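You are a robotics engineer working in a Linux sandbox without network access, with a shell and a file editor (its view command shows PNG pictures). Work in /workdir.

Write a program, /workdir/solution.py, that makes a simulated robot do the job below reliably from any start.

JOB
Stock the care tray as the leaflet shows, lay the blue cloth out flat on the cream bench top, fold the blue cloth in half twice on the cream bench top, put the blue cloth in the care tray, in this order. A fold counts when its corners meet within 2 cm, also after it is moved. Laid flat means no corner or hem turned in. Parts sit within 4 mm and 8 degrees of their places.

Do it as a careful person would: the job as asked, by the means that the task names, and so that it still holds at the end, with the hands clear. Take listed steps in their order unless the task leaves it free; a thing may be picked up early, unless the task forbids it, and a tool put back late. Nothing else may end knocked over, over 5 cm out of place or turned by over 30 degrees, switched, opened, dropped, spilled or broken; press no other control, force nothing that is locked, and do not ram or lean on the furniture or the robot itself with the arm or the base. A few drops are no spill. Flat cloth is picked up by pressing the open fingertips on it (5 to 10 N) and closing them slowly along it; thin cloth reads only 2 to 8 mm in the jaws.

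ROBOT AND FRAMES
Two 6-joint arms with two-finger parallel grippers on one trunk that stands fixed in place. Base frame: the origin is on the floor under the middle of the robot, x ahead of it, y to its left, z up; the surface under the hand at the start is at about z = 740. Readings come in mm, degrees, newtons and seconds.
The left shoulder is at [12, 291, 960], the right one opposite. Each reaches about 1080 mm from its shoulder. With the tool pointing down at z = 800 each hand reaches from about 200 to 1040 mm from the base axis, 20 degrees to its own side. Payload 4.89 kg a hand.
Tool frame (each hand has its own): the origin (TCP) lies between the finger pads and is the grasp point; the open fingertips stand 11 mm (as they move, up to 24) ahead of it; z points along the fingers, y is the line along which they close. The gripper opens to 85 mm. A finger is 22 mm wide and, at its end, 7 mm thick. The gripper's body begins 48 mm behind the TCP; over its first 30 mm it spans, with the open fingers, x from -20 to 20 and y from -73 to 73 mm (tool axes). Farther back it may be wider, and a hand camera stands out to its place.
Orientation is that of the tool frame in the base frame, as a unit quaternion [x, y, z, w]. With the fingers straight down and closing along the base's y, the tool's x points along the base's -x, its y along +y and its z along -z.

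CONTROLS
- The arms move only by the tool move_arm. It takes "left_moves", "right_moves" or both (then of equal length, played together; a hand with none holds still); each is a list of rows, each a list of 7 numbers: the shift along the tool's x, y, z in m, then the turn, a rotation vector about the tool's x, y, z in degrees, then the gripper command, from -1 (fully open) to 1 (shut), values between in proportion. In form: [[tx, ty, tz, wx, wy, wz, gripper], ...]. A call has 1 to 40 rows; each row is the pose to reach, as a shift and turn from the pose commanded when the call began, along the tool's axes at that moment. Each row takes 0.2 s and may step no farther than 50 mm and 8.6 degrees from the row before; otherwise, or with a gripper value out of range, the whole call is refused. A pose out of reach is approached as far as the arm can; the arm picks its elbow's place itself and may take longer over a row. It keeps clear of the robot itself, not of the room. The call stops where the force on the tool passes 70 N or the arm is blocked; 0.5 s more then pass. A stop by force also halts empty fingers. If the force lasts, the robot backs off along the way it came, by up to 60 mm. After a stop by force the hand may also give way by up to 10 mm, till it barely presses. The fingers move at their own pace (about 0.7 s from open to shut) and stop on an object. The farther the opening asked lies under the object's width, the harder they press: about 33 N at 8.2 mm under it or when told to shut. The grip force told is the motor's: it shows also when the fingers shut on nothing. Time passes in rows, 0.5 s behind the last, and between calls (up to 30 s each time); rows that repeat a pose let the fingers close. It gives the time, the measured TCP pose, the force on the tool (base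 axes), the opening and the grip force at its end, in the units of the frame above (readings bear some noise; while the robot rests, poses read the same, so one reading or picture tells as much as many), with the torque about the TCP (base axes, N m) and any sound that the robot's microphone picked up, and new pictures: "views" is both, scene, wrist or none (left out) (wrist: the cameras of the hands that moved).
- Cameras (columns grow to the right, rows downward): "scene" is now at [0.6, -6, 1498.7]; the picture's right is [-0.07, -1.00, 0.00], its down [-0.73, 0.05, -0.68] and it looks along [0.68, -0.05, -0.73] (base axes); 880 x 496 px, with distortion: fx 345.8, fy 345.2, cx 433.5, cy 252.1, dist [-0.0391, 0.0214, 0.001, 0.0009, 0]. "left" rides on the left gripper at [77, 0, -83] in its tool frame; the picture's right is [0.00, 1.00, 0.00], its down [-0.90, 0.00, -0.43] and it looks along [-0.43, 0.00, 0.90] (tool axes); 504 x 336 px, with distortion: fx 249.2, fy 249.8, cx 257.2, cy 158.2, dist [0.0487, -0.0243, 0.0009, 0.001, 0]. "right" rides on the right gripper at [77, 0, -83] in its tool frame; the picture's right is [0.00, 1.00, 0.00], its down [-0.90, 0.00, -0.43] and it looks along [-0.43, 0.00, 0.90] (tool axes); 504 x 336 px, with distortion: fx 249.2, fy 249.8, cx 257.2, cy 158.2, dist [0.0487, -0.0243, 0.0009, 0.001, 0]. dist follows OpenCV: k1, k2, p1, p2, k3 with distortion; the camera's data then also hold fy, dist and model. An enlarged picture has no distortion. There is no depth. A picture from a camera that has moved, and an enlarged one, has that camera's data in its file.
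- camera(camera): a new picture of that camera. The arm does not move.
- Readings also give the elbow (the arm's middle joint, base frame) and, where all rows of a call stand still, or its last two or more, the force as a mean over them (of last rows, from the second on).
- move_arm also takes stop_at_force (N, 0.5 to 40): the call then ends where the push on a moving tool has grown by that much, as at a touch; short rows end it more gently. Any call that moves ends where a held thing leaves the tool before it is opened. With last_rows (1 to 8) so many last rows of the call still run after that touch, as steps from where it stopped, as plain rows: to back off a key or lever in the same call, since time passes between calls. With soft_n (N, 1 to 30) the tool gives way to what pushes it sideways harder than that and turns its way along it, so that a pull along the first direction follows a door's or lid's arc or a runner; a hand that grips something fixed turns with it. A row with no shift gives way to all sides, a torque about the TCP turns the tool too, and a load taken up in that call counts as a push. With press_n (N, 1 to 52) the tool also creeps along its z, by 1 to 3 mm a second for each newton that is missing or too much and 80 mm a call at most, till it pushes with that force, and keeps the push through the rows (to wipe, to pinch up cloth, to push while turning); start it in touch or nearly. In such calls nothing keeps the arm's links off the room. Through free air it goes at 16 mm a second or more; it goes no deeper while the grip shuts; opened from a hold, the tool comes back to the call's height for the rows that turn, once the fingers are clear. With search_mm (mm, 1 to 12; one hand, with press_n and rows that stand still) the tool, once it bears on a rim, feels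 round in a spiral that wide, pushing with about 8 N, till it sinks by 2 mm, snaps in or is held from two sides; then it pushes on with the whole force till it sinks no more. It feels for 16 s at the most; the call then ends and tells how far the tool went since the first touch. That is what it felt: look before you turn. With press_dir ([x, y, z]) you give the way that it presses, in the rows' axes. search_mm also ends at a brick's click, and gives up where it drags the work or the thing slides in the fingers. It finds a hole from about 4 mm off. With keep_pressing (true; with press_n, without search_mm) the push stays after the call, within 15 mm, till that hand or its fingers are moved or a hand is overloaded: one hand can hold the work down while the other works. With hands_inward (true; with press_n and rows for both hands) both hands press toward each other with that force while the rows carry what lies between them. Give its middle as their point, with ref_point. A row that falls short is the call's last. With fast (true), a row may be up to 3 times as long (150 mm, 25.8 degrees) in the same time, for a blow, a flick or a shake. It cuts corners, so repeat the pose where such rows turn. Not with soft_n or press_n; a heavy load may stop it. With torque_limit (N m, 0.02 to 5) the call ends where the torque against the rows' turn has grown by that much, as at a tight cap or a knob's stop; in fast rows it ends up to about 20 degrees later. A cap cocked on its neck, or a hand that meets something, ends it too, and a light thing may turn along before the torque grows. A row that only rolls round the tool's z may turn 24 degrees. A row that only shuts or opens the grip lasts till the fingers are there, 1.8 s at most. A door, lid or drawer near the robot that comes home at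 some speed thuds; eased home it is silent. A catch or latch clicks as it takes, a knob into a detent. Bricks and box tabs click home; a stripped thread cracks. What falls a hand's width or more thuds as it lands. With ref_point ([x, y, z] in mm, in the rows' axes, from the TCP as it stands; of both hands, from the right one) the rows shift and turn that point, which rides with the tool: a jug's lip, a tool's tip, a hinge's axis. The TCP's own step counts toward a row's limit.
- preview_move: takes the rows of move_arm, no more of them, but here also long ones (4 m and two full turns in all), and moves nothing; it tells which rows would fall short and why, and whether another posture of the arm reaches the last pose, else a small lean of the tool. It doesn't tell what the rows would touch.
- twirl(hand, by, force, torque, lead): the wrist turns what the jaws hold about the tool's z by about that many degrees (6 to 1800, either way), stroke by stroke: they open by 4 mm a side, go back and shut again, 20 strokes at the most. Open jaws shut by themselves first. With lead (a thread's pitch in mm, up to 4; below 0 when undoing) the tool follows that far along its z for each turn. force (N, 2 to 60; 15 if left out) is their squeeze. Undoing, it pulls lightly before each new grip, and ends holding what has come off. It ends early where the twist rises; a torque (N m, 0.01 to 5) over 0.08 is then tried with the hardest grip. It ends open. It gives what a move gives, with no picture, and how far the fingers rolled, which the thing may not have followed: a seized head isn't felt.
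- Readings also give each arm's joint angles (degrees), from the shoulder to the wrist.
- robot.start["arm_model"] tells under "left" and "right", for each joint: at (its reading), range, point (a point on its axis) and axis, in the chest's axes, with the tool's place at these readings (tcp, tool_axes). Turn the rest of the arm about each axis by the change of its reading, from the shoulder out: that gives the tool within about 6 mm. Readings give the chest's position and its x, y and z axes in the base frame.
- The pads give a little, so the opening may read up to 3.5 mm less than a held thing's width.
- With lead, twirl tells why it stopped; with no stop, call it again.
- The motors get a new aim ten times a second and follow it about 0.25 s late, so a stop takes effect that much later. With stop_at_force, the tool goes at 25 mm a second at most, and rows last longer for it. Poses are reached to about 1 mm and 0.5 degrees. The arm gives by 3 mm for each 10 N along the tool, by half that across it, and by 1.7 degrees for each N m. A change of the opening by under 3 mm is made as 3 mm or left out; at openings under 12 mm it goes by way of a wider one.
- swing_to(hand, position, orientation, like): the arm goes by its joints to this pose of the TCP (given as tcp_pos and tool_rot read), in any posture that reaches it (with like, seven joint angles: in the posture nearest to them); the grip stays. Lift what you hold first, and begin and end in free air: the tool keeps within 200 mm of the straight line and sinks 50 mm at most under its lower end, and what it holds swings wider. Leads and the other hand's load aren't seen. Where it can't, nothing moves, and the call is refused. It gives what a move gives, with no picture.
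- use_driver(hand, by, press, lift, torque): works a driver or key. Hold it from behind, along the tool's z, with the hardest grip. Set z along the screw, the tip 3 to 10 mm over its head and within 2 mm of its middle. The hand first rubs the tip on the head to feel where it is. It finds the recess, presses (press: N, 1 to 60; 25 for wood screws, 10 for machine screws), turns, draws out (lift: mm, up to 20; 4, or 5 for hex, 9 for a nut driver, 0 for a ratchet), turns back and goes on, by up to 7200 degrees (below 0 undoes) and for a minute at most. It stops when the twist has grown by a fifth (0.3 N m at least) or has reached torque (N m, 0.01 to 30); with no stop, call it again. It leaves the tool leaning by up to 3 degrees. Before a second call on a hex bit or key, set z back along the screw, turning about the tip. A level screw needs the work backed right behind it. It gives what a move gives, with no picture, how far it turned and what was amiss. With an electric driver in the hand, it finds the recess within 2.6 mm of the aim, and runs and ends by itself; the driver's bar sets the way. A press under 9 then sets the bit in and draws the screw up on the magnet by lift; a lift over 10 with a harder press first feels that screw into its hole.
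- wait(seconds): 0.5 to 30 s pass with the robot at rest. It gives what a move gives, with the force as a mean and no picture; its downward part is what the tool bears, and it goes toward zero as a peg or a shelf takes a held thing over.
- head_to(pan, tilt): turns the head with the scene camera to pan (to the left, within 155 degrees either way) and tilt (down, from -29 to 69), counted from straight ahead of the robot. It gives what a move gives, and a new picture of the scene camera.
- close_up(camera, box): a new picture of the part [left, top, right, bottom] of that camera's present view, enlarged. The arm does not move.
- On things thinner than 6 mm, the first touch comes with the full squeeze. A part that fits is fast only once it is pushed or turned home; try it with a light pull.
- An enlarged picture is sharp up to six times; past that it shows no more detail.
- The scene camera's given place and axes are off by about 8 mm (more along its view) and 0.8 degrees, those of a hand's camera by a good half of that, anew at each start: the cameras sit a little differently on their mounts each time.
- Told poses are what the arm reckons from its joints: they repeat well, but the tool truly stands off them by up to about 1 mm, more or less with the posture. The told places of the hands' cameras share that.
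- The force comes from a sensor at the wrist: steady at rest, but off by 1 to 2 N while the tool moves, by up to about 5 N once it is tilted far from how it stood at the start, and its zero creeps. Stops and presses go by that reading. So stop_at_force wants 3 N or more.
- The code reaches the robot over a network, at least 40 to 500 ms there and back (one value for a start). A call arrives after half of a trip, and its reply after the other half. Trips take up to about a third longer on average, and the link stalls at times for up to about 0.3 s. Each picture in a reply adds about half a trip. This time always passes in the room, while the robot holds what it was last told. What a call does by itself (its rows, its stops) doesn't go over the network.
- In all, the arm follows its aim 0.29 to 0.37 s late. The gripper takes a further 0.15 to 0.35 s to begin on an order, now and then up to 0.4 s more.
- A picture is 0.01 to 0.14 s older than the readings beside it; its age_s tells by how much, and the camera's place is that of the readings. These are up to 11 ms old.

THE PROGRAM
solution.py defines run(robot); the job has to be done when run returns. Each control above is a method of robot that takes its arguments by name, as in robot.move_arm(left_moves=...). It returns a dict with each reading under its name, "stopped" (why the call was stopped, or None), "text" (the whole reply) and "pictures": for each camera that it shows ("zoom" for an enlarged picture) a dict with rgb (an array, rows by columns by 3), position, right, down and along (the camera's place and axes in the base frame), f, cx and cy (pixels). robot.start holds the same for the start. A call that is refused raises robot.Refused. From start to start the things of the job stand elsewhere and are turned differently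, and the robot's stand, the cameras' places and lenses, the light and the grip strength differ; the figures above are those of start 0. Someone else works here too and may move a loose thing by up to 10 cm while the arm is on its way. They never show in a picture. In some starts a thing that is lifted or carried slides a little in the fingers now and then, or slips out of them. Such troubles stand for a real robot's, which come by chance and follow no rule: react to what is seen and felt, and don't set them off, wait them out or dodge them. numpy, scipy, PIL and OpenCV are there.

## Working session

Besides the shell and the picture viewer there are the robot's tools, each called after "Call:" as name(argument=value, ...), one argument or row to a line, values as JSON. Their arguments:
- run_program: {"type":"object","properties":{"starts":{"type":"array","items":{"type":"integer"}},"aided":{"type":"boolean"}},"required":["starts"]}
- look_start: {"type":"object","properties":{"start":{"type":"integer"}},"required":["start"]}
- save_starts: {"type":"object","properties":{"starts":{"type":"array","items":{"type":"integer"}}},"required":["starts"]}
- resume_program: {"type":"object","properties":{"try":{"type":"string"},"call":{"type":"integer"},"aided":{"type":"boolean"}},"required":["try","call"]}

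Start 0 reads:
clock: 0.0
left_tcp_pos: [552.6, 92.9, 1040.7]
left_tool_rot: [0.0, 1.0, 0.0, 0.001]
left_ft_force: [0.0, 0.0, 0.0]
left_torque: [0.0, 0.0, 0.0]
left_opening: 85.2
left_grip_force: 0.0
left_joint angles: [20.5, 12.9, 0.0, 90.6, 103.6, 90.0, 20.5]
left_elbow: [146.0, 379.9, 1374.0]
right_tcp_pos: [485.9, -345.4, 1033.8]
right_tool_rot: [-0.002, 1.0, 0.001, 0.0]
right_ft_force: [0.0, 0.0, 0.0]
right_torque: [0.0, 0.0, 0.0]
right_opening: 85.2
right_grip_force: 0.1
right_joint angles: [-8.2, -9.1, 0.0, 114.5, 105.4, 89.9, -8.3]
right_elbow: [-5.0, -403.1, 1380.0]
chest position: [0.1, -0.0, 960.2]
chest axes: [[1.0, 0.0004, 0.0], [-0.0004, 1.0, 0.0], [0.0, 0.0, 1.0]]
head pan, tilt: [-4.0, 46.9]
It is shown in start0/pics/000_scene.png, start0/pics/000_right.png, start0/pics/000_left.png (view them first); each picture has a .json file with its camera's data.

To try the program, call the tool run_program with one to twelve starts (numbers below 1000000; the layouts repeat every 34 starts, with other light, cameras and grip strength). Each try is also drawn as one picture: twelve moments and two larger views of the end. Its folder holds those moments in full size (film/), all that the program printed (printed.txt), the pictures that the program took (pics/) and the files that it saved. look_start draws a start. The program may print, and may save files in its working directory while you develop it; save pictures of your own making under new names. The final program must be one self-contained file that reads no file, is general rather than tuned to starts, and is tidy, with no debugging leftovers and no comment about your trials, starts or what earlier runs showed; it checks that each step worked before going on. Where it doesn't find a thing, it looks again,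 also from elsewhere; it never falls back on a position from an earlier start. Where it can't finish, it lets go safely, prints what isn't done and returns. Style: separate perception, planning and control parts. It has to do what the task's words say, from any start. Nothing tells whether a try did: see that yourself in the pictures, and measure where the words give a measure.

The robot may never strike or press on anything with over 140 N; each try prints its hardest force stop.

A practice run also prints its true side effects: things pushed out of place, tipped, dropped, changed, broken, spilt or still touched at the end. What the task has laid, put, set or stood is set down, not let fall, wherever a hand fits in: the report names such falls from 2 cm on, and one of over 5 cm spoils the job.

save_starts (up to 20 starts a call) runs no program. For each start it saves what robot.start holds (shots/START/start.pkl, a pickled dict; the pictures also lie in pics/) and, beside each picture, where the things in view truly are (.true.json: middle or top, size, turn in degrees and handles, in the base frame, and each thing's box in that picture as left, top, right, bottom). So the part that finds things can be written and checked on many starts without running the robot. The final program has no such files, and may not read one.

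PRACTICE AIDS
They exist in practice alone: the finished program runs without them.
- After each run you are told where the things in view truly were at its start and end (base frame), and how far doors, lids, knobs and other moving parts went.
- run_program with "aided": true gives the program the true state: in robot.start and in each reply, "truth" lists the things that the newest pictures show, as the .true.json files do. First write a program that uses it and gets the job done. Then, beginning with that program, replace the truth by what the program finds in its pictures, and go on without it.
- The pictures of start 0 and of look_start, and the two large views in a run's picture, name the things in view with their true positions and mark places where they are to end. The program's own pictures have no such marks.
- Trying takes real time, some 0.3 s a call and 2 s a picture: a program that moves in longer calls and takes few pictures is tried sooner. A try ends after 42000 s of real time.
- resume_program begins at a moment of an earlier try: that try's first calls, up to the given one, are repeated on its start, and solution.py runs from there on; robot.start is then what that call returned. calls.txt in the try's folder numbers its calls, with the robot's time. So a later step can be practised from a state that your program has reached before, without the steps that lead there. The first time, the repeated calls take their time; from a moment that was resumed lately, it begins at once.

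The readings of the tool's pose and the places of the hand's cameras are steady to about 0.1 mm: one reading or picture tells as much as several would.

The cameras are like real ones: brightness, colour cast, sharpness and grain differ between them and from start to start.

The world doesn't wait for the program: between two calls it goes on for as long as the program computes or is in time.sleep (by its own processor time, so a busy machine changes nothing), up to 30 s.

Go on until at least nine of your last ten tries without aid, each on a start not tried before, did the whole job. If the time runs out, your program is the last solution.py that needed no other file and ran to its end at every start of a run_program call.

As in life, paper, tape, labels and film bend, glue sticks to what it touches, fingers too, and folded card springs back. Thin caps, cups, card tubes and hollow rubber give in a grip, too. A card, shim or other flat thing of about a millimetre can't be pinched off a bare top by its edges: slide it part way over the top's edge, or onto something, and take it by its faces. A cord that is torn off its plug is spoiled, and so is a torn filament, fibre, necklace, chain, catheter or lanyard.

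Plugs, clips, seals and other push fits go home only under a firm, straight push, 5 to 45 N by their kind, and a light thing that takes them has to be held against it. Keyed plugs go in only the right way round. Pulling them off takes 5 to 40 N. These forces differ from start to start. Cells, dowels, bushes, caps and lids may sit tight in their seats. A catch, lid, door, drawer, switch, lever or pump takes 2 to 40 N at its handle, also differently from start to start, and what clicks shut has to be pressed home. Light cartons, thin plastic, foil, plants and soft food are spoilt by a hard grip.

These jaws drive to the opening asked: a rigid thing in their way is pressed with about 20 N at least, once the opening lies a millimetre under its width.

```bash
cd /workdir; ls -laR . | head -50; cat start0/pics/*.json; nproc; free -g; python3 -c "import cv2, numpy, scipy; print(cv2.__version__, numpy.__version__, scipy.__version__)"; python3 --version; pip list 2>/dev/null
```

```text
.:
total 16
drwxr-xr-x  4 agent agent 4096 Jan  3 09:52 .
drwxr-xr-x 22 root  root  4096 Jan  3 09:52 ..
drwxr-xr-x  2 agent agent 4096 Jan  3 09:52 pics
drwxr-xr-x  3 agent agent 4096 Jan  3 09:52 start0

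./pics:
total 8
drwxr-xr-x 2 agent agent 4096 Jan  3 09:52 .
drwxr-xr-x 4 agent agent 4096 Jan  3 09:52 ..

./start0:
total 12
drwxr-xr-x 3 agent agent 4096 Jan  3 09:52 .
drwxr-xr-x 4 agent agent 4096 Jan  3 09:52 ..
drwxr-xr-x 2 agent agent 4096 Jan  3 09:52 pics

./start0/pics:
total 988
drwxr-xr-x 2 agent agent   4096 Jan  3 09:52 .
drwxr-xr-x 3 agent agent   4096 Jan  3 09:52 ..
-rw-r--r-- 1 agent agent    270 Jan  1  1970 000_left.json
-rw-r--r-- 1 agent agent 208176 Jan  1  1970 000_left.png
-rw-r--r-- 1 agent agent    271 Jan  1  1970 000_right.json
-rw-r--r-- 1 agent agent 213925 Jan  1  1970 000_right.png
-rw-r--r-- 1 agent agent    271 Jan  1  1970 000_scene.json
-rw-r--r-- 1 agent agent 564676 Jan  1  1970 000_scene.png
{"position": [475.6, 93.5, 1124.9], "right": [0.0002, 1.0, -0.0006], "down": [0.9021, 0.0001, 0.4316], "along": [0.4316, -0.0007, -0.9021], "f": 249.2, "cx": 257.2, "cy": 158.2, "fy": 249.8, "dist": [0.0487, -0.0243, 0.0009, 0.001, 0], "model": "radial", "age_s": 0.024}{"position": [409.3, -345.4, 1116.5], "right": [-0.0026, 1.0, 0.0007], "down": [0.9021, 0.0021, 0.4316], "along": [0.4316, 0.0017, -0.9021], "f": 249.2, "cx": 257.2, "cy": 158.2, "fy": 249.8, "dist": [0.0487, -0.0243, 0.0009, 0.001, 0], "model": "radial", "age_s": 0.034}{"position": [0.6, -6.0, 1498.7], "right": [-0.0686, -0.9976, 0.0], "down": [-0.7289, 0.0501, -0.6828], "along": [0.6811, -0.0468, -0.7306], "f": 345.8, "cx": 433.5, "cy": 252.1, "fy": 345.2, "dist": [-0.0391, 0.0214, 0.001, 0.0009, 0], "model": "radial", "age_s": 0.033}2
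               total        used        free      shared  buff/cache   available
Mem:               3           0           3           0           0           3
Swap:              0           0           0
4.12.0 2.3.5 1.16.1
Python 3.13.15
```

View /workdir/start0/pics/000_scene.png

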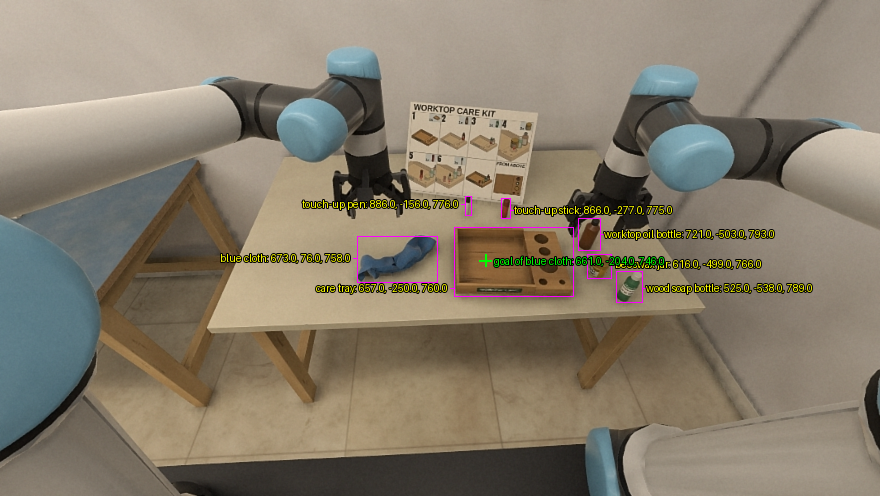

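View /workdir/start0/pics/000_right.png

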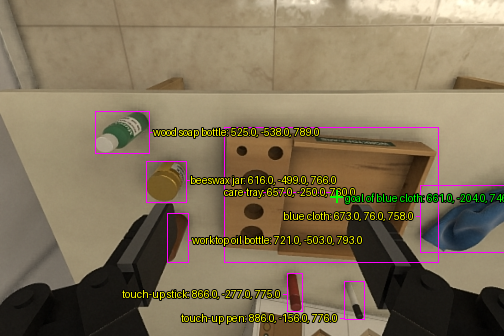

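View /workdir/start0/pics/000_left.png

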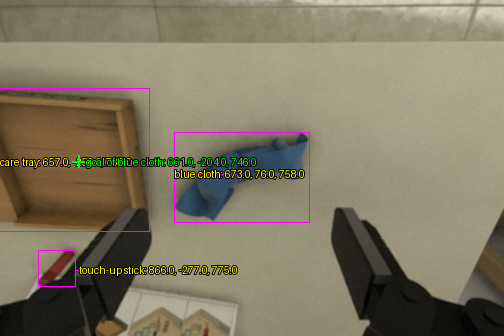

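Call:
save_starts(
  starts=[0,1,2,3,4,5,6,7,8,9,10,11,12,13,14,15,16,17,18,19],
)

```text
shots/0: start.pkl, pics/000_scene.true.json, pics/000_right.true.json, pics/000_left.true.json
shots/1: start.pkl, pics/000_scene.true.json, pics/000_right.true.json, pics/000_left.true.json
shots/2: start.pkl, pics/000_scene.true.json, pics/000_right.true.json, pics/000_left.true.json
shots/3: start.pkl, pics/000_scene.true.json, pics/000_right.true.json, pics/000_left.true.json
shots/4: start.pkl, pics/000_scene.true.json, pics/000_right.true.json, pics/000_left.true.json
shots/5: start.pkl, pics/000_scene.true.json, pics/000_right.true.json, pics/000_left.true.json
shots/6: start.pkl, pics/000_scene.true.json, pics/000_right.true.json, pics/000_left.true.json
shots/7: start.pkl, pics/000_scene.true.json, pics/000_right.true.json, pics/000_left.true.json
shots/8: start.pkl, pics/000_scene.true.json, pics/000_right.true.json, pics/000_left.true.json
shots/9: start.pkl, pics/000_scene.true.json, pics/000_right.true.json, pics/000_left.true.json
shots/10: start.pkl, pics/000_scene.true.json, pics/000_right.true.json, pics/000_left.true.json
shots/11: start.pkl, pics/000_scene.true.json, pics/000_right.true.json, pics/000_left.true.json
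shots/12: start.pkl, pics/000_scene.true.json, pics/000_right.true.json, pics/000_left.true.json
shots/13: start.pkl, pics/000_scene.true.json, pics/000_right.true.json, pics/000_left.true.json
shots/14: start.pkl, pics/000_scene.true.json, pics/000_right.true.json, pics/000_left.true.json
shots/15: start.pkl, pics/000_scene.true.json, pics/000_right.true.json, pics/000_left.true.json
shots/16: start.pkl, pics/000_scene.true.json, pics/000_right.true.json, pics/000_left.true.json
shots/17: start.pkl, pics/000_scene.true.json, pics/000_right.true.json, pics/000_left.true.json
shots/18: start.pkl, pics/000_scene.true.json, pics/000_right.true.json, pics/000_left.true.json
shots/19: start.pkl, pics/000_scene.true.json, pics/000_right.true.json, pics/000_left.true.json
```

```bash
cd /workdir; ls shots/0 shots/0/pics; cat shots/0/pics/000_scene.true.json; echo; python3 -c "
import pickle
s=pickle.load(open('shots/0/start.pkl','rb'))
for k,v in s.items():
    if k=='pictures':
        for c,p in v.items():
            print(c,{a:(b if a!='rgb' else b.shape) for a,b in p.items()})
    else: print(k,repr(v))
"
```

```text
shots/0:
pics
start.pkl

shots/0/pics:
000_left.json
000_left.png
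000_left.true.json
000_right.json
000_right.png
000_right.true.json
000_scene.json
000_scene.png
000_scene.true.json
{"time_s": 0.0, "things": [{"name": "care tray", "centre": [657.0, -250.0, 760.0], "size": [310.0, 224.0, 40.0], "yaw": -94.0, "tilt": 0, "foot_top_z": [740.0, 780.0], "box": [454, 227, 573, 296]}, {"name": "worktop oil bottle", "centre": [721.0, -503.0, 793.0], "size": [40.0, 40.0, 106.0], "yaw": 64.0, "tilt": 0, "foot_top_z": [740.0, 846.0], "box": [578, 218, 600, 250]}, {"name": "wood soap bottle", "centre": [525.0, -538.0, 789.0], "size": [32.0, 32.0, 98.0], "yaw": -122.0, "tilt": 0, "foot_top_z": [740.0, 838.0], "box": [616, 271, 642, 302]}, {"name": "beeswax jar", "centre": [616.0, -499.0, 766.0], "size": [48.0, 48.0, 52.0], "yaw": 174.0, "tilt": 0, "foot_top_z": [740.0, 792.0], "box": [587, 254, 611, 278]}, {"name": "touch-up stick", "centre": [866.0, -277.0, 775.0], "size": [21.0, 21.0, 70.0], "yaw": 145.0, "tilt": 0, "foot_top_z": [740.0, 810.0], "box": [501, 198, 510, 218]}, {"name": "touch-up pen", "centre": [886.0, -156.0, 776.0], "size": [14.0, 14.0, 72.0], "yaw": -83.0, "tilt": 0, "foot_top_z": [740.0, 812.0], "box": [465, 196, 471, 215]}, {"name": "blue cloth", "centre": [673.0, 76.0, 758.0], "corners": [[610.0, 171.0, 741.0], [742.0, -46.0, 756.0], [789.0, 17.0, 741.0], [655.0, 175.0, 767.0]], "top_z": 790.0, "own_corners": [[610.0, 171.0, 741.0], [649.0, 75.0, 741.0], [789.0, 17.0, 741.0], [631.0, 72.0, 782.0]], "lies_open": 0.2, "box": [357, 236, 437, 282]}, {"name": "cream bench top", "top": [880.0, -100.0, 740.0], "size": [1280.0, 780.0], "yaw": -90.0}, {"name": "care tray", "top": [661.0, -204.0, 746.0], "size": [198.0, 204.0], "yaw": -94.0}]}
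stopped None
text 'clock: 0.0\nleft_tcp_pos: [552.6, 92.9, 1040.7]\nleft_tool_rot: [0.0, 1.0, 0.0, 0.001]\nleft_ft_force: [0.0, 0.0, 0.0]\nleft_torque: [0.0, 0.0, 0.0]\nleft_opening: 85.2\nleft_grip_force: 0.0\nleft_joint angles: [20.5, 12.9, 0.0, 90.6, 103.6, 90.0, 20.5]\nleft_elbow: [146.0, 379.9, 1374.0]\nright_tcp_pos: [485.9, -345.4, 1033.8]\nright_tool_rot: [-0.002, 1.0, 0.001, 0.0]\nright_ft_force: [0.0, 0.0, 0.0]\nright_torque: [0.0, 0.0, 0.0]\nright_opening: 85.2\nright_grip_force: 0.1\nright_joint angles: [-8.2, -9.1, 0.0, 114.5, 105.4, 89.9, -8.3]\nright_elbow: [-5.0, -403.1, 1380.0]\nchest position: [0.1, -0.0, 960.2]\nchest axes: [[1.0, 0.0004, 0.0], [-0.0004, 1.0, 0.0], [0.0, 0.0, 1.0]]\nhead pan, tilt: [-4.0, 46.9]'
clock 0.0
left_tcp_pos [552.6, 92.9, 1040.7]
left_tool_rot [0.0, 1.0, 0.0, 0.001]
left_ft_force [0.0, 0.0, 0.0]
left_torque [0.0, 0.0, 0.0]
left_opening 85.2
left_grip_force 0.0
left_joint angles [20.5, 12.9, 0.0, 90.6, 103.6, 90.0, 20.5]
left_elbow [146.0, 379.9, 1374.0]
right_tcp_pos [485.9, -345.4, 1033.8]
right_tool_rot [-0.002, 1.0, 0.001, 0.0]
right_ft_force [0.0, 0.0, 0.0]
right_torque [0.0, 0.0, 0.0]
right_opening 85.2
right_grip_force 0.1
right_joint angles [-8.2, -9.1, 0.0, 114.5, 105.4, 89.9, -8.3]
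right_elbow [-5.0, -403.1, 1380.0]
chest position [0.1, -0.0, 960.2]
chest axes [[1.0, 0.0004, 0.0], [-0.0004, 1.0, 0.0], [0.0, 0.0, 1.0]]
head pan, tilt [-4.0, 46.9]
scene {'position': array([ 6.0000e-01, -6.0000e+00,  1.4987e+03]), 'right': array([-0.0686, -0.9976,  0.    ]), 'down': array([-0.7289,  0.0501, -0.6828]), 'along': array([ 0.6811, -0.0468, -0.7306]), 'f': 345.8, 'cx': 433.5, 'cy': 252.1, 'fy': 345.2, 'dist': array([-0.0391,  0.0214,  0.001 ,  0.0009,  0.    ]), 'model': 'radial', 'age_s': 0.033, 'rgb': (496, 880, 3)}
right {'position': array([ 409.3, -345.4, 1116.5]), 'right': array([-2.6e-03,  1.0e+00,  7.0e-04]), 'down': array([0.9021, 0.0021, 0.4316]), 'along': array([ 0.4316,  0.0017, -0.9021]), 'f': 249.2, 'cx': 257.2, 'cy': 158.2, 'fy': 249.8, 'dist': array([ 0.0487, -0.0243,  0.0009,  0.001 ,  0.    ]), 'model': 'radial', 'age_s': 0.034, 'rgb': (336, 504, 3)}
left {'position': array([ 475.6,   93.5, 1124.9]), 'right': array([ 2.e-04,  1.e+00, -6.e-04]), 'down': array([9.021e-01, 1.000e-04, 4.316e-01]), 'along': array([ 4.316e-01, -7.000e-04, -9.021e-01]), 'f': 249.2, 'cx': 257.2, 'cy': 158.2, 'fy': 249.8, 'dist': array([ 0.0487, -0.0243,  0.0009,  0.001 ,  0.    ]), 'model': 'radial', 'age_s': 0.024, 'rgb': (336, 504, 3)}
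arm_model {'left': {'at': [20.53, 12.88, 0.0, 90.65, 103.58, 90.03, 20.5], 'range': [[-170.0, 170.0], [-95.0, 112.0], [0.0, 0.0], [2.0, 164.0], [-66.0, 273.0], [-170.0, 170.0], [-175.0, 175.0]], 'point': [[60.0, 420.0, 0.0], [11.6, 290.8, 0.0], [11.6, 290.8, 0.0], [146.3, 380.2, 414.3], [503.2, 246.5, 322.6], [458.7, 127.6, 322.6], [552.4, 92.6, 222.7]], 'axis': [[0.0, 0.0, -1.0], [0.3507, 0.9365, 0.0], [0.0, 0.0, 0.0], [0.3507, 0.9365, 0.0], [-0.3507, -0.9365, 0.0], [0.9365, -0.3507, 0.0008], [-0.0009, -0.0003, 1.0]], 'slides': [False, False, False, False, False, False, False], 'tcp': [552.5, 92.6, 80.6], 'tool_axes': [[-1.0, 0.0005, -0.0009], [0.0005, 1.0, 0.0003], [0.0009, 0.0003, -1.0]]}, 'right': {'at': [-8.2, -9.1, 0.0, 114.47, 105.4, 89.92, -8.34], 'range': [[-170.0, 170.0], [-95.0, 112.0], [0.0, 0.0], [2.0, 164.0], [-66.0, 273.0], [-170.0, 170.0], [-175.0, 175.0]], 'point': [[60.0, -420.0, 0.0], [79.7, -283.4, 0.0], [79.7, -283.4, 0.0], [-5.5, -403.5, 419.7], [368.6, -457.4, 315.8], [386.7, -331.7, 315.8], [485.8, -345.8, 215.8]], 'axis': [[0.0, 0.0, 1.0], [0.1426, 0.9898, 0.0], [0.0, 0.0, 0.0], [0.1426, 0.9898, 0.0], [-0.1426, -0.9898, 0.0], [-0.9898, 0.1426, -0.0006], [0.0008, 0.0013, -1.0]], 'slides': [False, False, False, False, False, False, False], 'tcp': [485.9, -345.6, 73.8], 'tool_axes': [[-1.0, -0.0025, -0.0008], [-0.0025, 1.0, 0.0013], [0.0008, 0.0013, -1.0]]}}
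```

Call:
save_starts(
  starts=[20,21,22,23,24,25,26,27,28,29,30,31,32,33],
)

```text
shots/20: start.pkl, pics/000_scene.true.json, pics/000_right.true.json, pics/000_left.true.json
shots/21: start.pkl, pics/000_scene.true.json, pics/000_right.true.json, pics/000_left.true.json
shots/22: start.pkl, pics/000_scene.true.json, pics/000_right.true.json, pics/000_left.true.json
shots/23: start.pkl, pics/000_scene.true.json, pics/000_right.true.json, pics/000_left.true.json
shots/24: start.pkl, pics/000_scene.true.json, pics/000_right.true.json, pics/000_left.true.json
shots/25: start.pkl, pics/000_scene.true.json, pics/000_right.true.json, pics/000_left.true.json
shots/26: start.pkl, pics/000_scene.true.json, pics/000_right.true.json, pics/000_left.true.json
shots/27: start.pkl, pics/000_scene.true.json, pics/000_right.true.json, pics/000_left.true.json
shots/28: start.pkl, pics/000_scene.true.json, pics/000_right.true.json, pics/000_left.true.json
shots/29: start.pkl, pics/000_scene.true.json, pics/000_right.true.json, pics/000_left.true.json
shots/30: start.pkl, pics/000_scene.true.json, pics/000_right.true.json, pics/000_left.true.json
shots/31: start.pkl, pics/000_scene.true.json, pics/000_right.true.json, pics/000_left.true.json
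shots/32: start.pkl, pics/000_scene.true.json, pics/000_right.true.json, pics/000_left.true.json
shots/33: start.pkl, pics/000_scene.true.json, pics/000_right.true.json, pics/000_left.true.json
```

```bash
cd /workdir; mkdir -p v; cat > mont.py <<'E'
import pickle, numpy as np, cv2, json, sys
def load(i): return pickle.load(open(f'shots/{i}/start.pkl','rb'))
if __name__=='__main__':
    for g in range(0,34,9):
        ims=[]
        for i in range(g,g+9):
            if i<34:
                im=load(i)['pictures']['scene']['rgb'][60:400,130:790,::-1].copy()
                cv2.putText(im,str(i),(5,25),0,0.8,(0,0,255),2)
            else: im=np.zeros((340,660,3),np.uint8)
            ims.append(im)
        cv2.imwrite(f'v/m{g}.png',np.vstack([np.hstack(ims[r*3:r*3+3]) for r in range(3)]))
E
python3 mont.py
python3 - <<'E'
import json
for i in range(34):
    t=json.load(open(f'/workdir/shots/{i}/pics/000_scene.true.json'))['things']
    print(i)
    for o in t:
        print('   ',{k:v for k,v in o.items() if k not in('box','corners','tilt','foot_top_z')}) if i<4 else None
E
```

```text
0
    {'name': 'care tray', 'centre': [657.0, -250.0, 760.0], 'size': [310.0, 224.0, 40.0], 'yaw': -94.0}
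    {'name': 'worktop oil bottle', 'centre': [721.0, -503.0, 793.0], 'size': [40.0, 40.0, 106.0], 'yaw': 64.0}
    {'name': 'wood soap bottle', 'centre': [525.0, -538.0, 789.0], 'size': [32.0, 32.0, 98.0], 'yaw': -122.0}
    {'name': 'beeswax jar', 'centre': [616.0, -499.0, 766.0], 'size': [48.0, 48.0, 52.0], 'yaw': 174.0}
    {'name': 'touch-up stick', 'centre': [866.0, -277.0, 775.0], 'size': [21.0, 21.0, 70.0], 'yaw': 145.0}
    {'name': 'touch-up pen', 'centre': [886.0, -156.0, 776.0], 'size': [14.0, 14.0, 72.0], 'yaw': -83.0}
    {'name': 'blue cloth', 'centre': [673.0, 76.0, 758.0], 'top_z': 790.0, 'own_corners': [[610.0, 171.0, 741.0], [649.0, 75.0, 741.0], [789.0, 17.0, 741.0], [631.0, 72.0, 782.0]], 'lies_open': 0.2}
    {'name': 'cream bench top', 'top': [880.0, -100.0, 740.0], 'size': [1280.0, 780.0], 'yaw': -90.0}
    {'name': 'care tray', 'top': [661.0, -204.0, 746.0], 'size': [198.0, 204.0], 'yaw': -94.0}
1
    {'name': 'care tray', 'centre': [660.0, -220.0, 760.0], 'size': [310.0, 224.0, 40.0], 'yaw': -90.0}
    {'name': 'worktop oil bottle', 'centre': [703.0, -525.0, 793.0], 'size': [40.0, 40.0, 106.0], 'yaw': -90.0}
    {'name': 'wood soap bottle', 'centre': [539.0, -427.0, 789.0], 'size': [32.0, 32.0, 98.0], 'yaw': -2.0}
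    {'name': 'beeswax jar', 'centre': [886.0, -215.0, 766.0], 'size': [48.0, 48.0, 52.0], 'yaw': -69.0}
    {'name': 'touch-up stick', 'centre': [895.0, -307.0, 775.0], 'size': [21.0, 21.0, 70.0], 'yaw': -139.0}
    {'name': 'touch-up pen', 'centre': [897.0, -132.0, 776.0], 'size': [14.0, 14.0, 72.0], 'yaw': -73.0}
    {'name': 'blue cloth', 'centre': [661.0, 143.0, 757.0], 'top_z': 793.0, 'own_corners': [[657.0, 269.0, 741.0], [666.0, 164.0, 740.0], [752.0, 32.0, 741.0], [601.0, 159.0, 741.0]], 'lies_open': 0.26}
    {'name': 'cream bench top', 'top': [880.0, -50.0, 740.0], 'size': [1280.0, 780.0], 'yaw': -90.0}
    {'name': 'care tray', 'top': [660.0, -174.0, 746.0], 'size': [198.0, 204.0], 'yaw': -90.0}
2
    {'name': 'care tray', 'centre': [654.0, -105.0, 760.0], 'size': [310.0, 224.0, 40.0], 'yaw': -93.0}
    {'name': 'worktop oil bottle', 'centre': [717.0, -393.0, 793.0], 'size': [40.0, 40.0, 106.0], 'yaw': -23.0}
    {'name': 'wood soap bottle', 'centre': [629.0, -412.0, 789.0], 'size': [32.0, 32.0, 98.0], 'yaw': -64.0}
    {'name': 'beeswax jar', 'centre': [867.0, -240.0, 766.0], 'size': [48.0, 48.0, 52.0], 'yaw': -28.0}
    {'name': 'touch-up stick', 'centre': [845.0, 21.0, 775.0], 'size': [21.0, 21.0, 70.0], 'yaw': -83.0}
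    {'name': 'touch-up pen', 'centre': [809.0, 86.0, 776.0], 'size': [14.0, 14.0, 72.0], 'yaw': -92.0}
    {'name': 'blue cloth', 'centre': [702.0, 305.0, 757.0], 'top_z': 791.0, 'own_corners': [[629.0, 402.0, 741.0], [664.0, 311.0, 743.0], [813.0, 267.0, 741.0], [689.0, 310.0, 780.0]], 'lies_open': 0.19}
    {'name': 'cream bench top', 'top': [880.0, 100.0, 740.0], 'size': [1280.0, 780.0], 'yaw': -90.0}
    {'name': 'care tray', 'top': [657.0, -59.0, 746.0], 'size': [198.0, 204.0], 'yaw': -93.0}
3
    {'name': 'care tray', 'centre': [660.0, 20.0, 760.0], 'size': [310.0, 224.0, 40.0], 'yaw': -84.0}
    {'name': 'worktop oil bottle', 'centre': [848.0, -160.0, 793.0], 'size': [40.0, 40.0, 106.0], 'yaw': 93.0}
    {'name': 'wood soap bottle', 'centre': [830.0, -77.0, 789.0], 'size': [32.0, 32.0, 98.0], 'yaw': -95.0}
    {'name': 'beeswax jar', 'centre': [670.0, -195.0, 766.0], 'size': [48.0, 48.0, 52.0], 'yaw': 24.0}
    {'name': 'touch-up stick', 'centre': [783.0, -199.0, 775.0], 'size': [21.0, 21.0, 70.0], 'yaw': -11.0}
    {'name': 'touch-up pen', 'centre': [814.0, 35.0, 776.0], 'size': [14.0, 14.0, 72.0], 'yaw': -77.0}
    {'name': 'blue cloth', 'centre': [683.0, 417.0, 759.0], 'top_z': 795.0, 'own_corners': [[677.0, 545.0, 744.0], [655.0, 428.0, 741.0], [767.0, 329.0, 741.0], [648.0, 416.0, 785.0]], 'lies_open': 0.19}
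    {'name': 'cream bench top', 'top': [880.0, 200.0, 740.0], 'size': [1280.0, 780.0], 'yaw': -90.0}
    {'name': 'care tray', 'top': [655.0, 66.0, 746.0], 'size': [198.0, 204.0], 'yaw': -84.0}
4
5
6
7
8
9
10
11
12
13
14
15
16
17
18
19
20
21
22
23
24
25
26
27
28
29
30
31
32
33
```

View /workdir/v/m0.png

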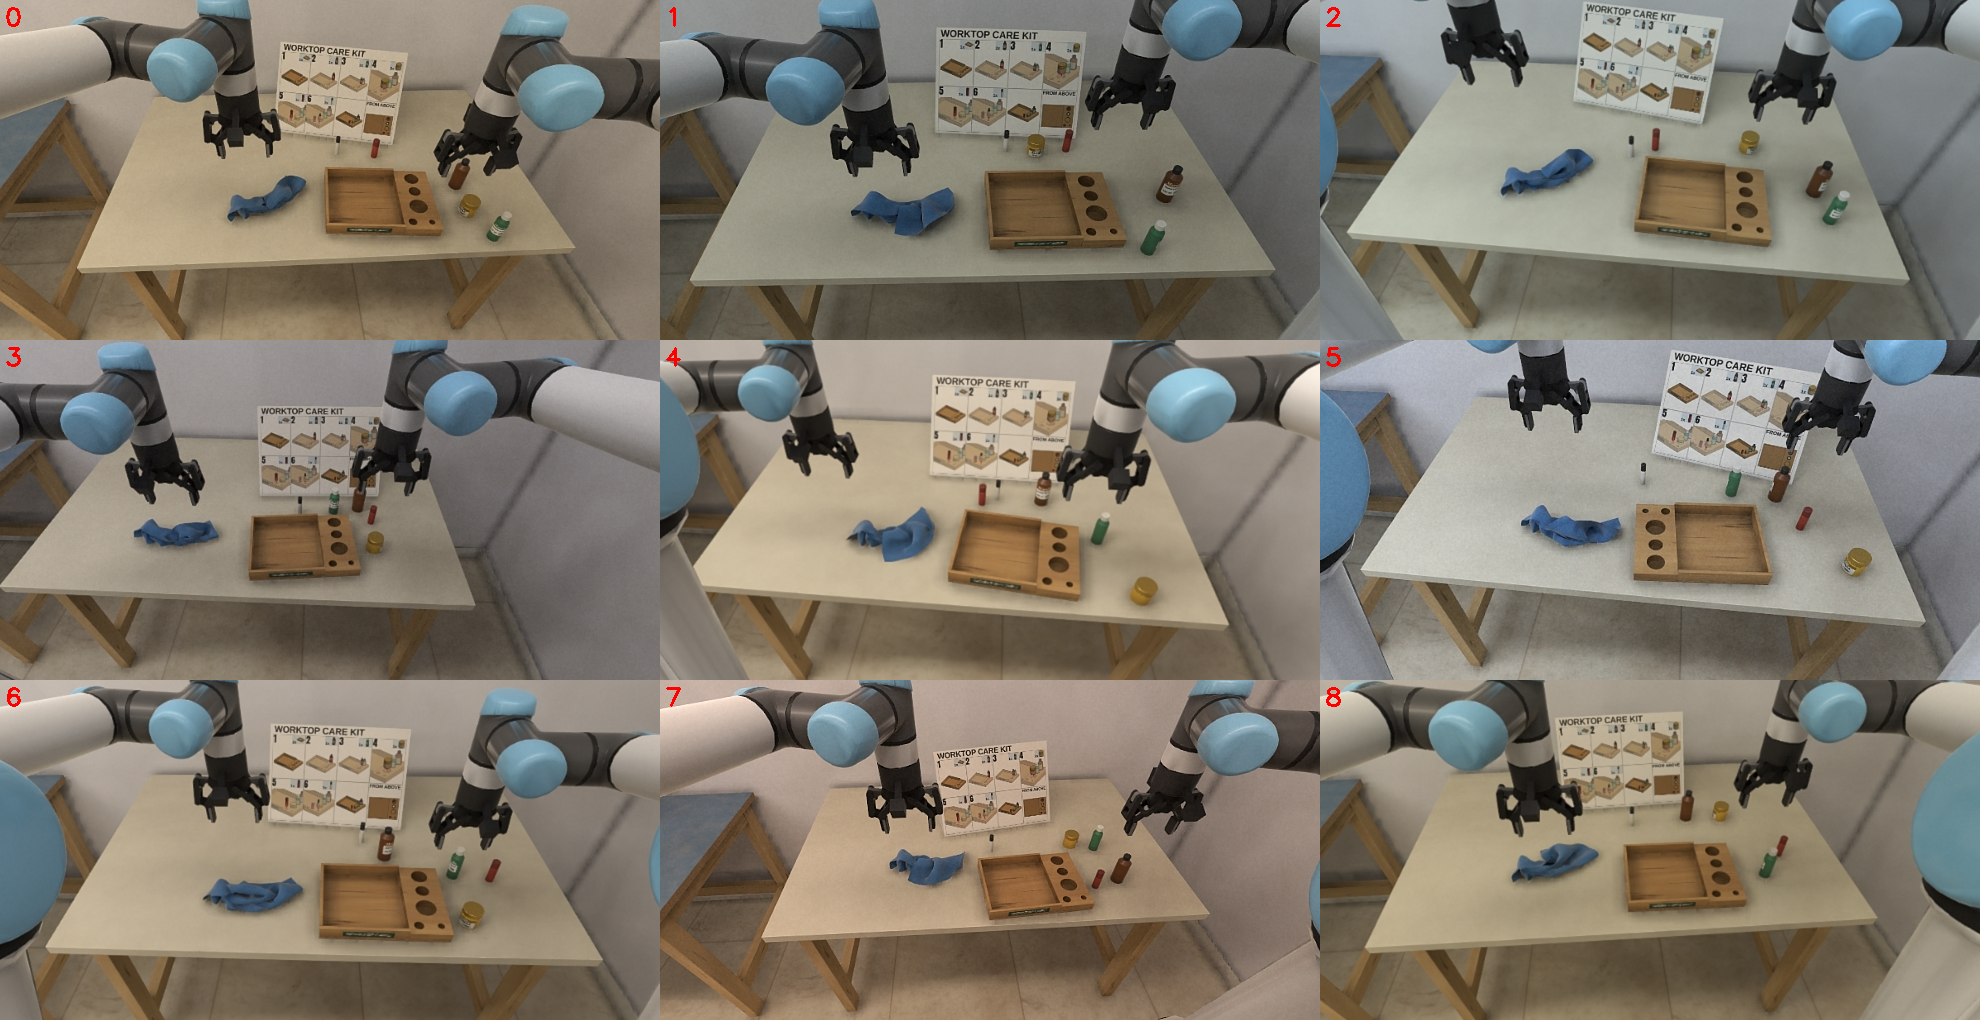

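View /workdir/v/m9.png

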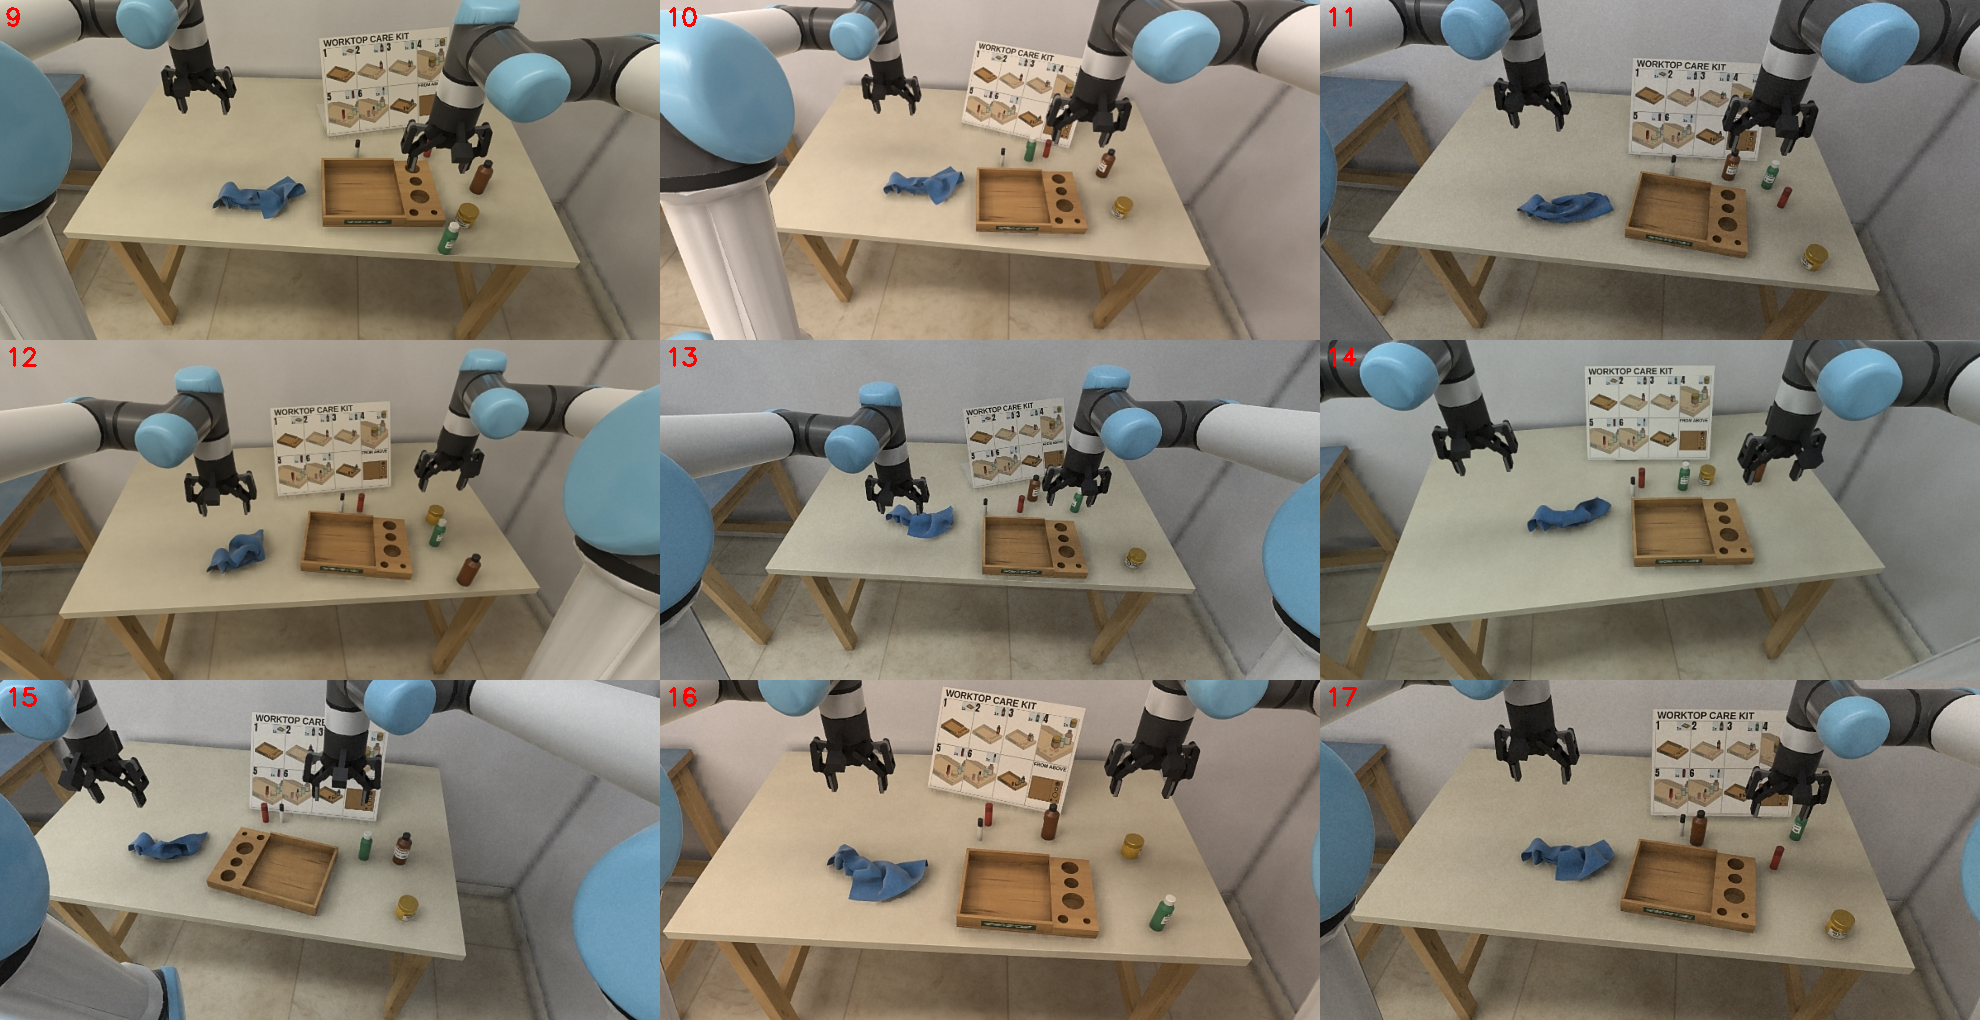

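View /workdir/v/m18.png

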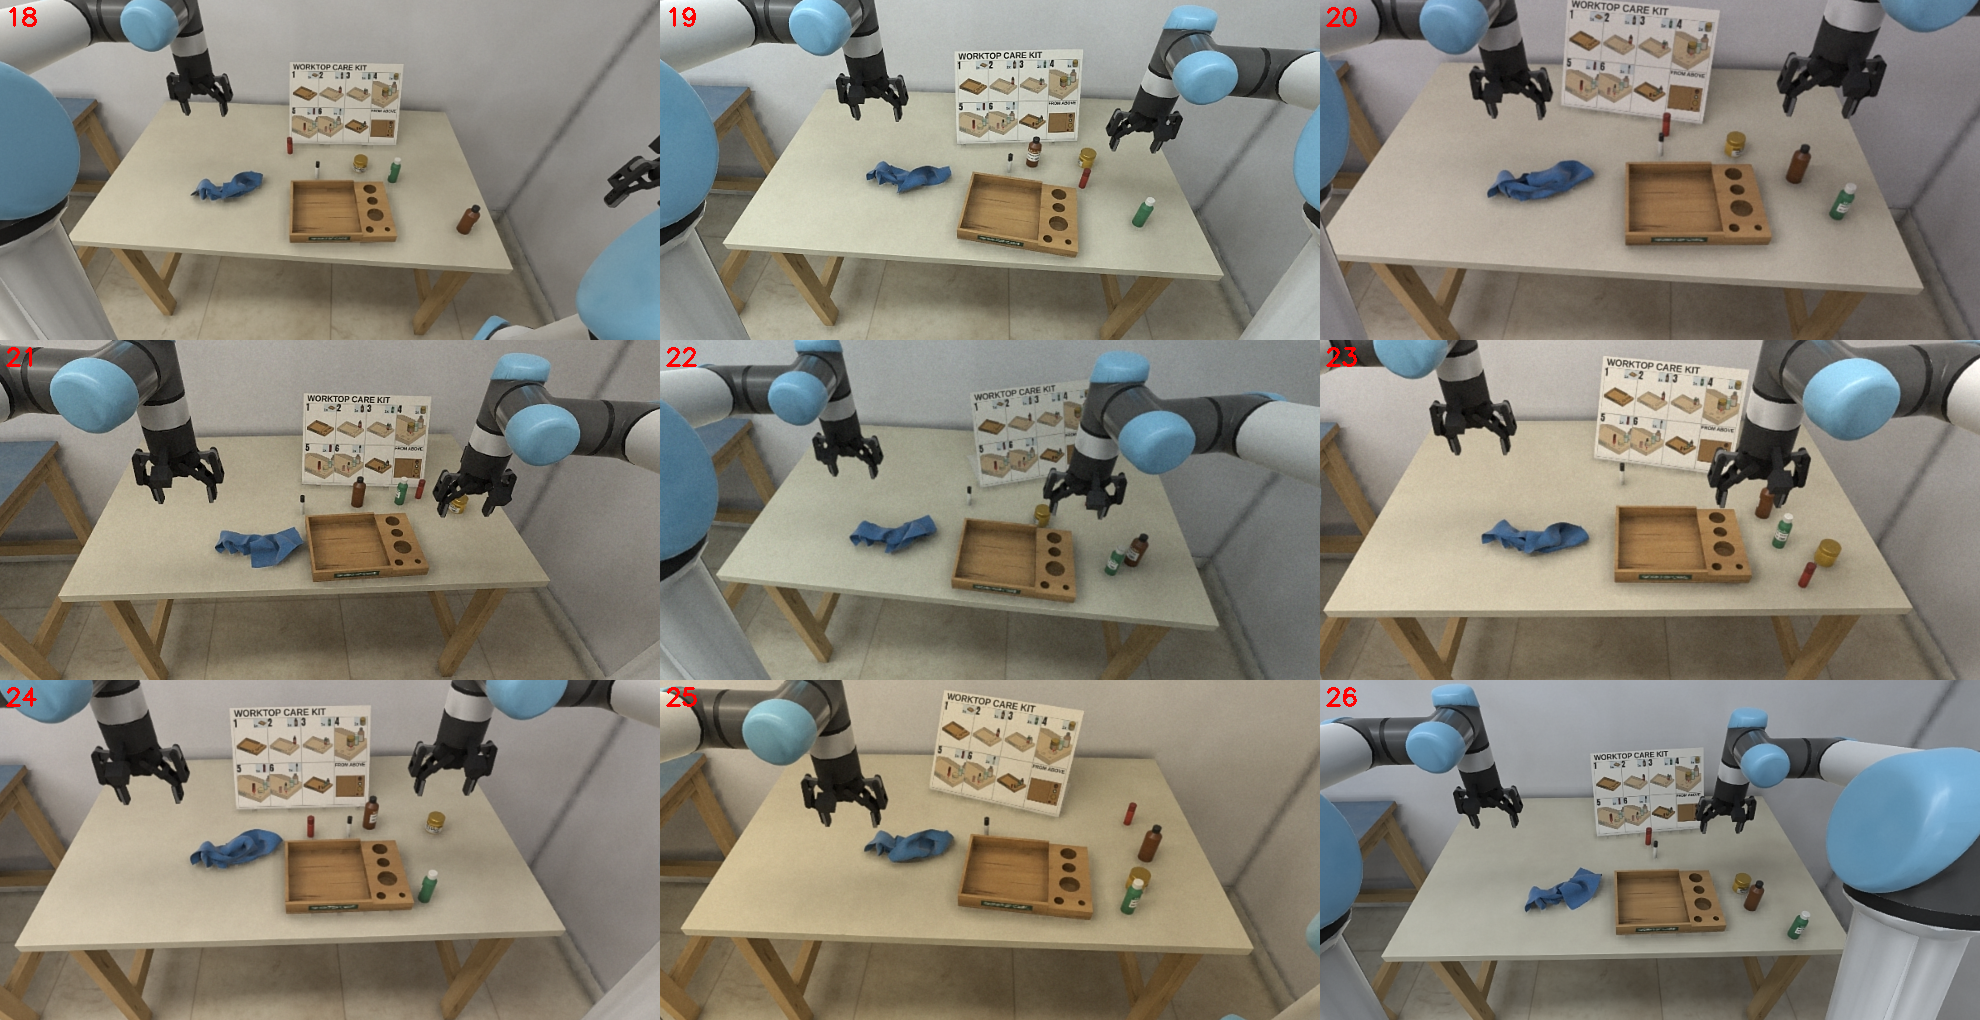

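```bash
cd /workdir; python3 - <<'E'
import json,pickle
for i in range(34):
    t=json.load(open(f'/workdir/shots/{i}/pics/000_scene.true.json'))['things']
    s=pickle.load(open(f'shots/{i}/start.pkl','rb'))
    d={}
    for o in t:
        d.setdefault(o['name'],o)
    f=lambda n:('%4d,%4d'%tuple(d[n]['centre'][:2]) if n in d else '   none  ')
    print('%2d'%i,'tray',f('care tray'),'%4d'%d['care tray']['yaw'],'|',f('worktop oil bottle'),'|',f('wood soap bottle'),'|',f('beeswax jar'),'|',f('touch-up stick'),'|',f('touch-up pen'),'| cl',f('blue cloth'),'bench',d['cream bench top']['top'],d['cream bench top']['yaw'], s['head pan, tilt'], s['chest position'], len(t))
E
```

```text
 0 tray  657,-250  -94 |  721,-503 |  525,-538 |  616,-499 |  866,-277 |  886,-156 | cl  673,  76 bench [880.0, -100.0, 740.0] -90.0 [-4.0, 46.9] [0.1, -0.0, 960.2] 9
 1 tray  660,-220  -90 |  703,-525 |  539,-427 |  886,-215 |  895,-307 |  897,-132 | cl  661, 143 bench [880.0, -50.0, 740.0] -90.0 [-1.6, 46.2] [0.1, -0.0, 960.0] 9
 2 tray  654,-105  -93 |  717,-393 |  629,-412 |  867,-240 |  845,  21 |  809,  86 | cl  702, 305 bench [880.0, 100.0, 740.0] -90.0 [6.1, 48.0] [-0.0, 0.0, 960.1] 9
 3 tray  660,  20  -84 |  848,-160 |  830, -77 |  670,-195 |  783,-199 |  814,  35 | cl  683, 417 bench [880.0, 200.0, 740.0] -90.0 [2.2, 46.1] [-0.1, 0.3, 960.1] 9
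 4 tray  640, -70  -96 |  858,-146 |  714,-287 |  537,-362 |  835,  27 |  859, -16 | cl  676, 261 bench [880.0, 100.0, 740.0] -90.0 [4.1, 46.4] [0.1, -0.2, 960.0] 9
 5 tray  641,-109   94 |  837,-325 |  842,-204 |  608,-474 |  729,-373 |  857,  44 | cl  648, 224 bench [880.0, 50.0, 740.0] -90.0 [5.5, 48.4] [0.1, -0.2, 960.0] 10
 6 tray  684,-160  -91 |  868,-189 |  795,-368 |  632,-370 |  781,-466 |  936,-128 | cl  698, 180 bench [930.0, 0.0, 740.0] -90.0 [1.9, 44.1] [-0.2, -0.1, 960.0] 9
 7 tray  670,-243  -86 |  684,-526 |  839,-501 |  863,-422 |  657,-445 |  848,-135 | cl  777,  96 bench [930.0, -100.0, 740.0] -90.0 [-2.6, 44.9] [0.2, -0.0, 960.0] 9
 8 tray  705,-209  -91 |  980,-275 |  703,-453 |  976,-390 |  782,-522 |  955, -92 | cl  778, 158 bench [930.0, -50.0, 740.0] -90.0 [-4.3, 45.8] [0.1, 0.1, 960.0] 9
 9 tray  716,-127  -86 |  756,-406 |  544,-280 |  634,-346 |  893,-286 |  864, -70 | cl  673, 205 bench [930.0, 50.0, 740.0] -90.0 [4.2, 46.4] [0.0, -0.1, 960.0] 9
10 tray  647,-115  -86 |  798,-370 |  849,-128 |  635,-391 |  869,-188 |  809, -35 | cl  681, 215 bench [880.0, 50.0, 740.0] -90.0 [6.3, 48.7] [-0.1, 0.1, 960.1] 9
11 tray  659, -94  -96 |  834,-221 |  807,-334 |  538,-399 |  729,-362 |  827, -47 | cl  629, 257 bench [880.0, 100.0, 740.0] -90.0 [6.3, 45.9] [-0.1, 0.0, 960.0] 9
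12 tray  716,-210 -100 |  566,-492 |  714,-458 |  818,-490 |  884,-255 |  889,-192 | cl  691, 133 bench [930.0, -50.0, 740.0] -90.0 [-4.0, 43.7] [-0.2, -0.1, 960.0] 9
13 tray  709,-177  -90 |  970,-208 |  912,-358 |  664,-490 |  894,-156 |  868, -28 | cl  813, 200 bench [980.0, 0.0, 740.0] -90.0 [2.9, 45.4] [-0.2, 0.0, 959.8] 9
14 tray  663,-263  -96 |  871,-542 |  858,-295 |  879,-377 |  883,-167 |  844,-133 | cl  760,  69 bench [880.0, -100.0, 740.0] -90.0 [-6.7, 47.6] [-0.0, -0.1, 960.0] 9
15 tray  615, 207   81 |  714,-143 |  710, -39 |  527,-154 |  818, 283 |  823, 229 | cl  636, 548 bench [830.0, 350.0, 740.0] -90.0 [9.4, 49.6] [0.0, 0.0, 960.1] 9
16 tray  685,-122  -93 |  910,-194 |  608,-414 |  851,-406 |  952, -28 |  884,  -6 | cl  736, 265 bench [930.0, 50.0, 740.0] -90.0 [3.7, 45.3] [-0.0, 0.0, 959.9] 9
17 tray  711, -68  -96 |  886, -84 |  936,-363 |  611,-400 |  806,-286 |  911, -40 | cl  773, 264 bench [930.0, 100.0, 740.0] -90.0 [6.6, 46.0] [0.0, -0.0, 960.0] 9
18 tray  647, -68  -85 |  609,-445 |  810,-253 |  861,-142 |  934, 119 |  806,   9 | cl  713, 307 bench [880.0, 100.0, 740.0] -90.0 [3.9, 46.4] [0.1, 0.0, 960.0] 9
19 tray  635, -97  -97 |  857,-147 |  632,-427 |  868,-320 |  764,-293 |  815, -71 | cl  753, 251 bench [880.0, 50.0, 740.0] -90.0 [4.2, 46.2] [-0.1, -0.1, 960.1] 9
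20 tray  668, -93  -86 |  775,-347 |  661,-421 |  866,-207 |  926, -28 |  842, -16 | cl  706, 282 bench [880.0, 100.0, 740.0] -90.0 [4.9, 47.4] [0.0, -0.1, 960.0] 9
21 tray  719,-208  -88 |  918,-223 |  923,-364 |  881,-543 |  947,-435 |  878, -42 | cl  733,  95 bench [980.0, -50.0, 740.0] -90.0 [-2.2, 44.3] [0.1, 0.0, 959.9] 9Traceback (most recent call last):
  File "<stdin>", line 9, in <module>
KeyError: 'cream bench top'
```

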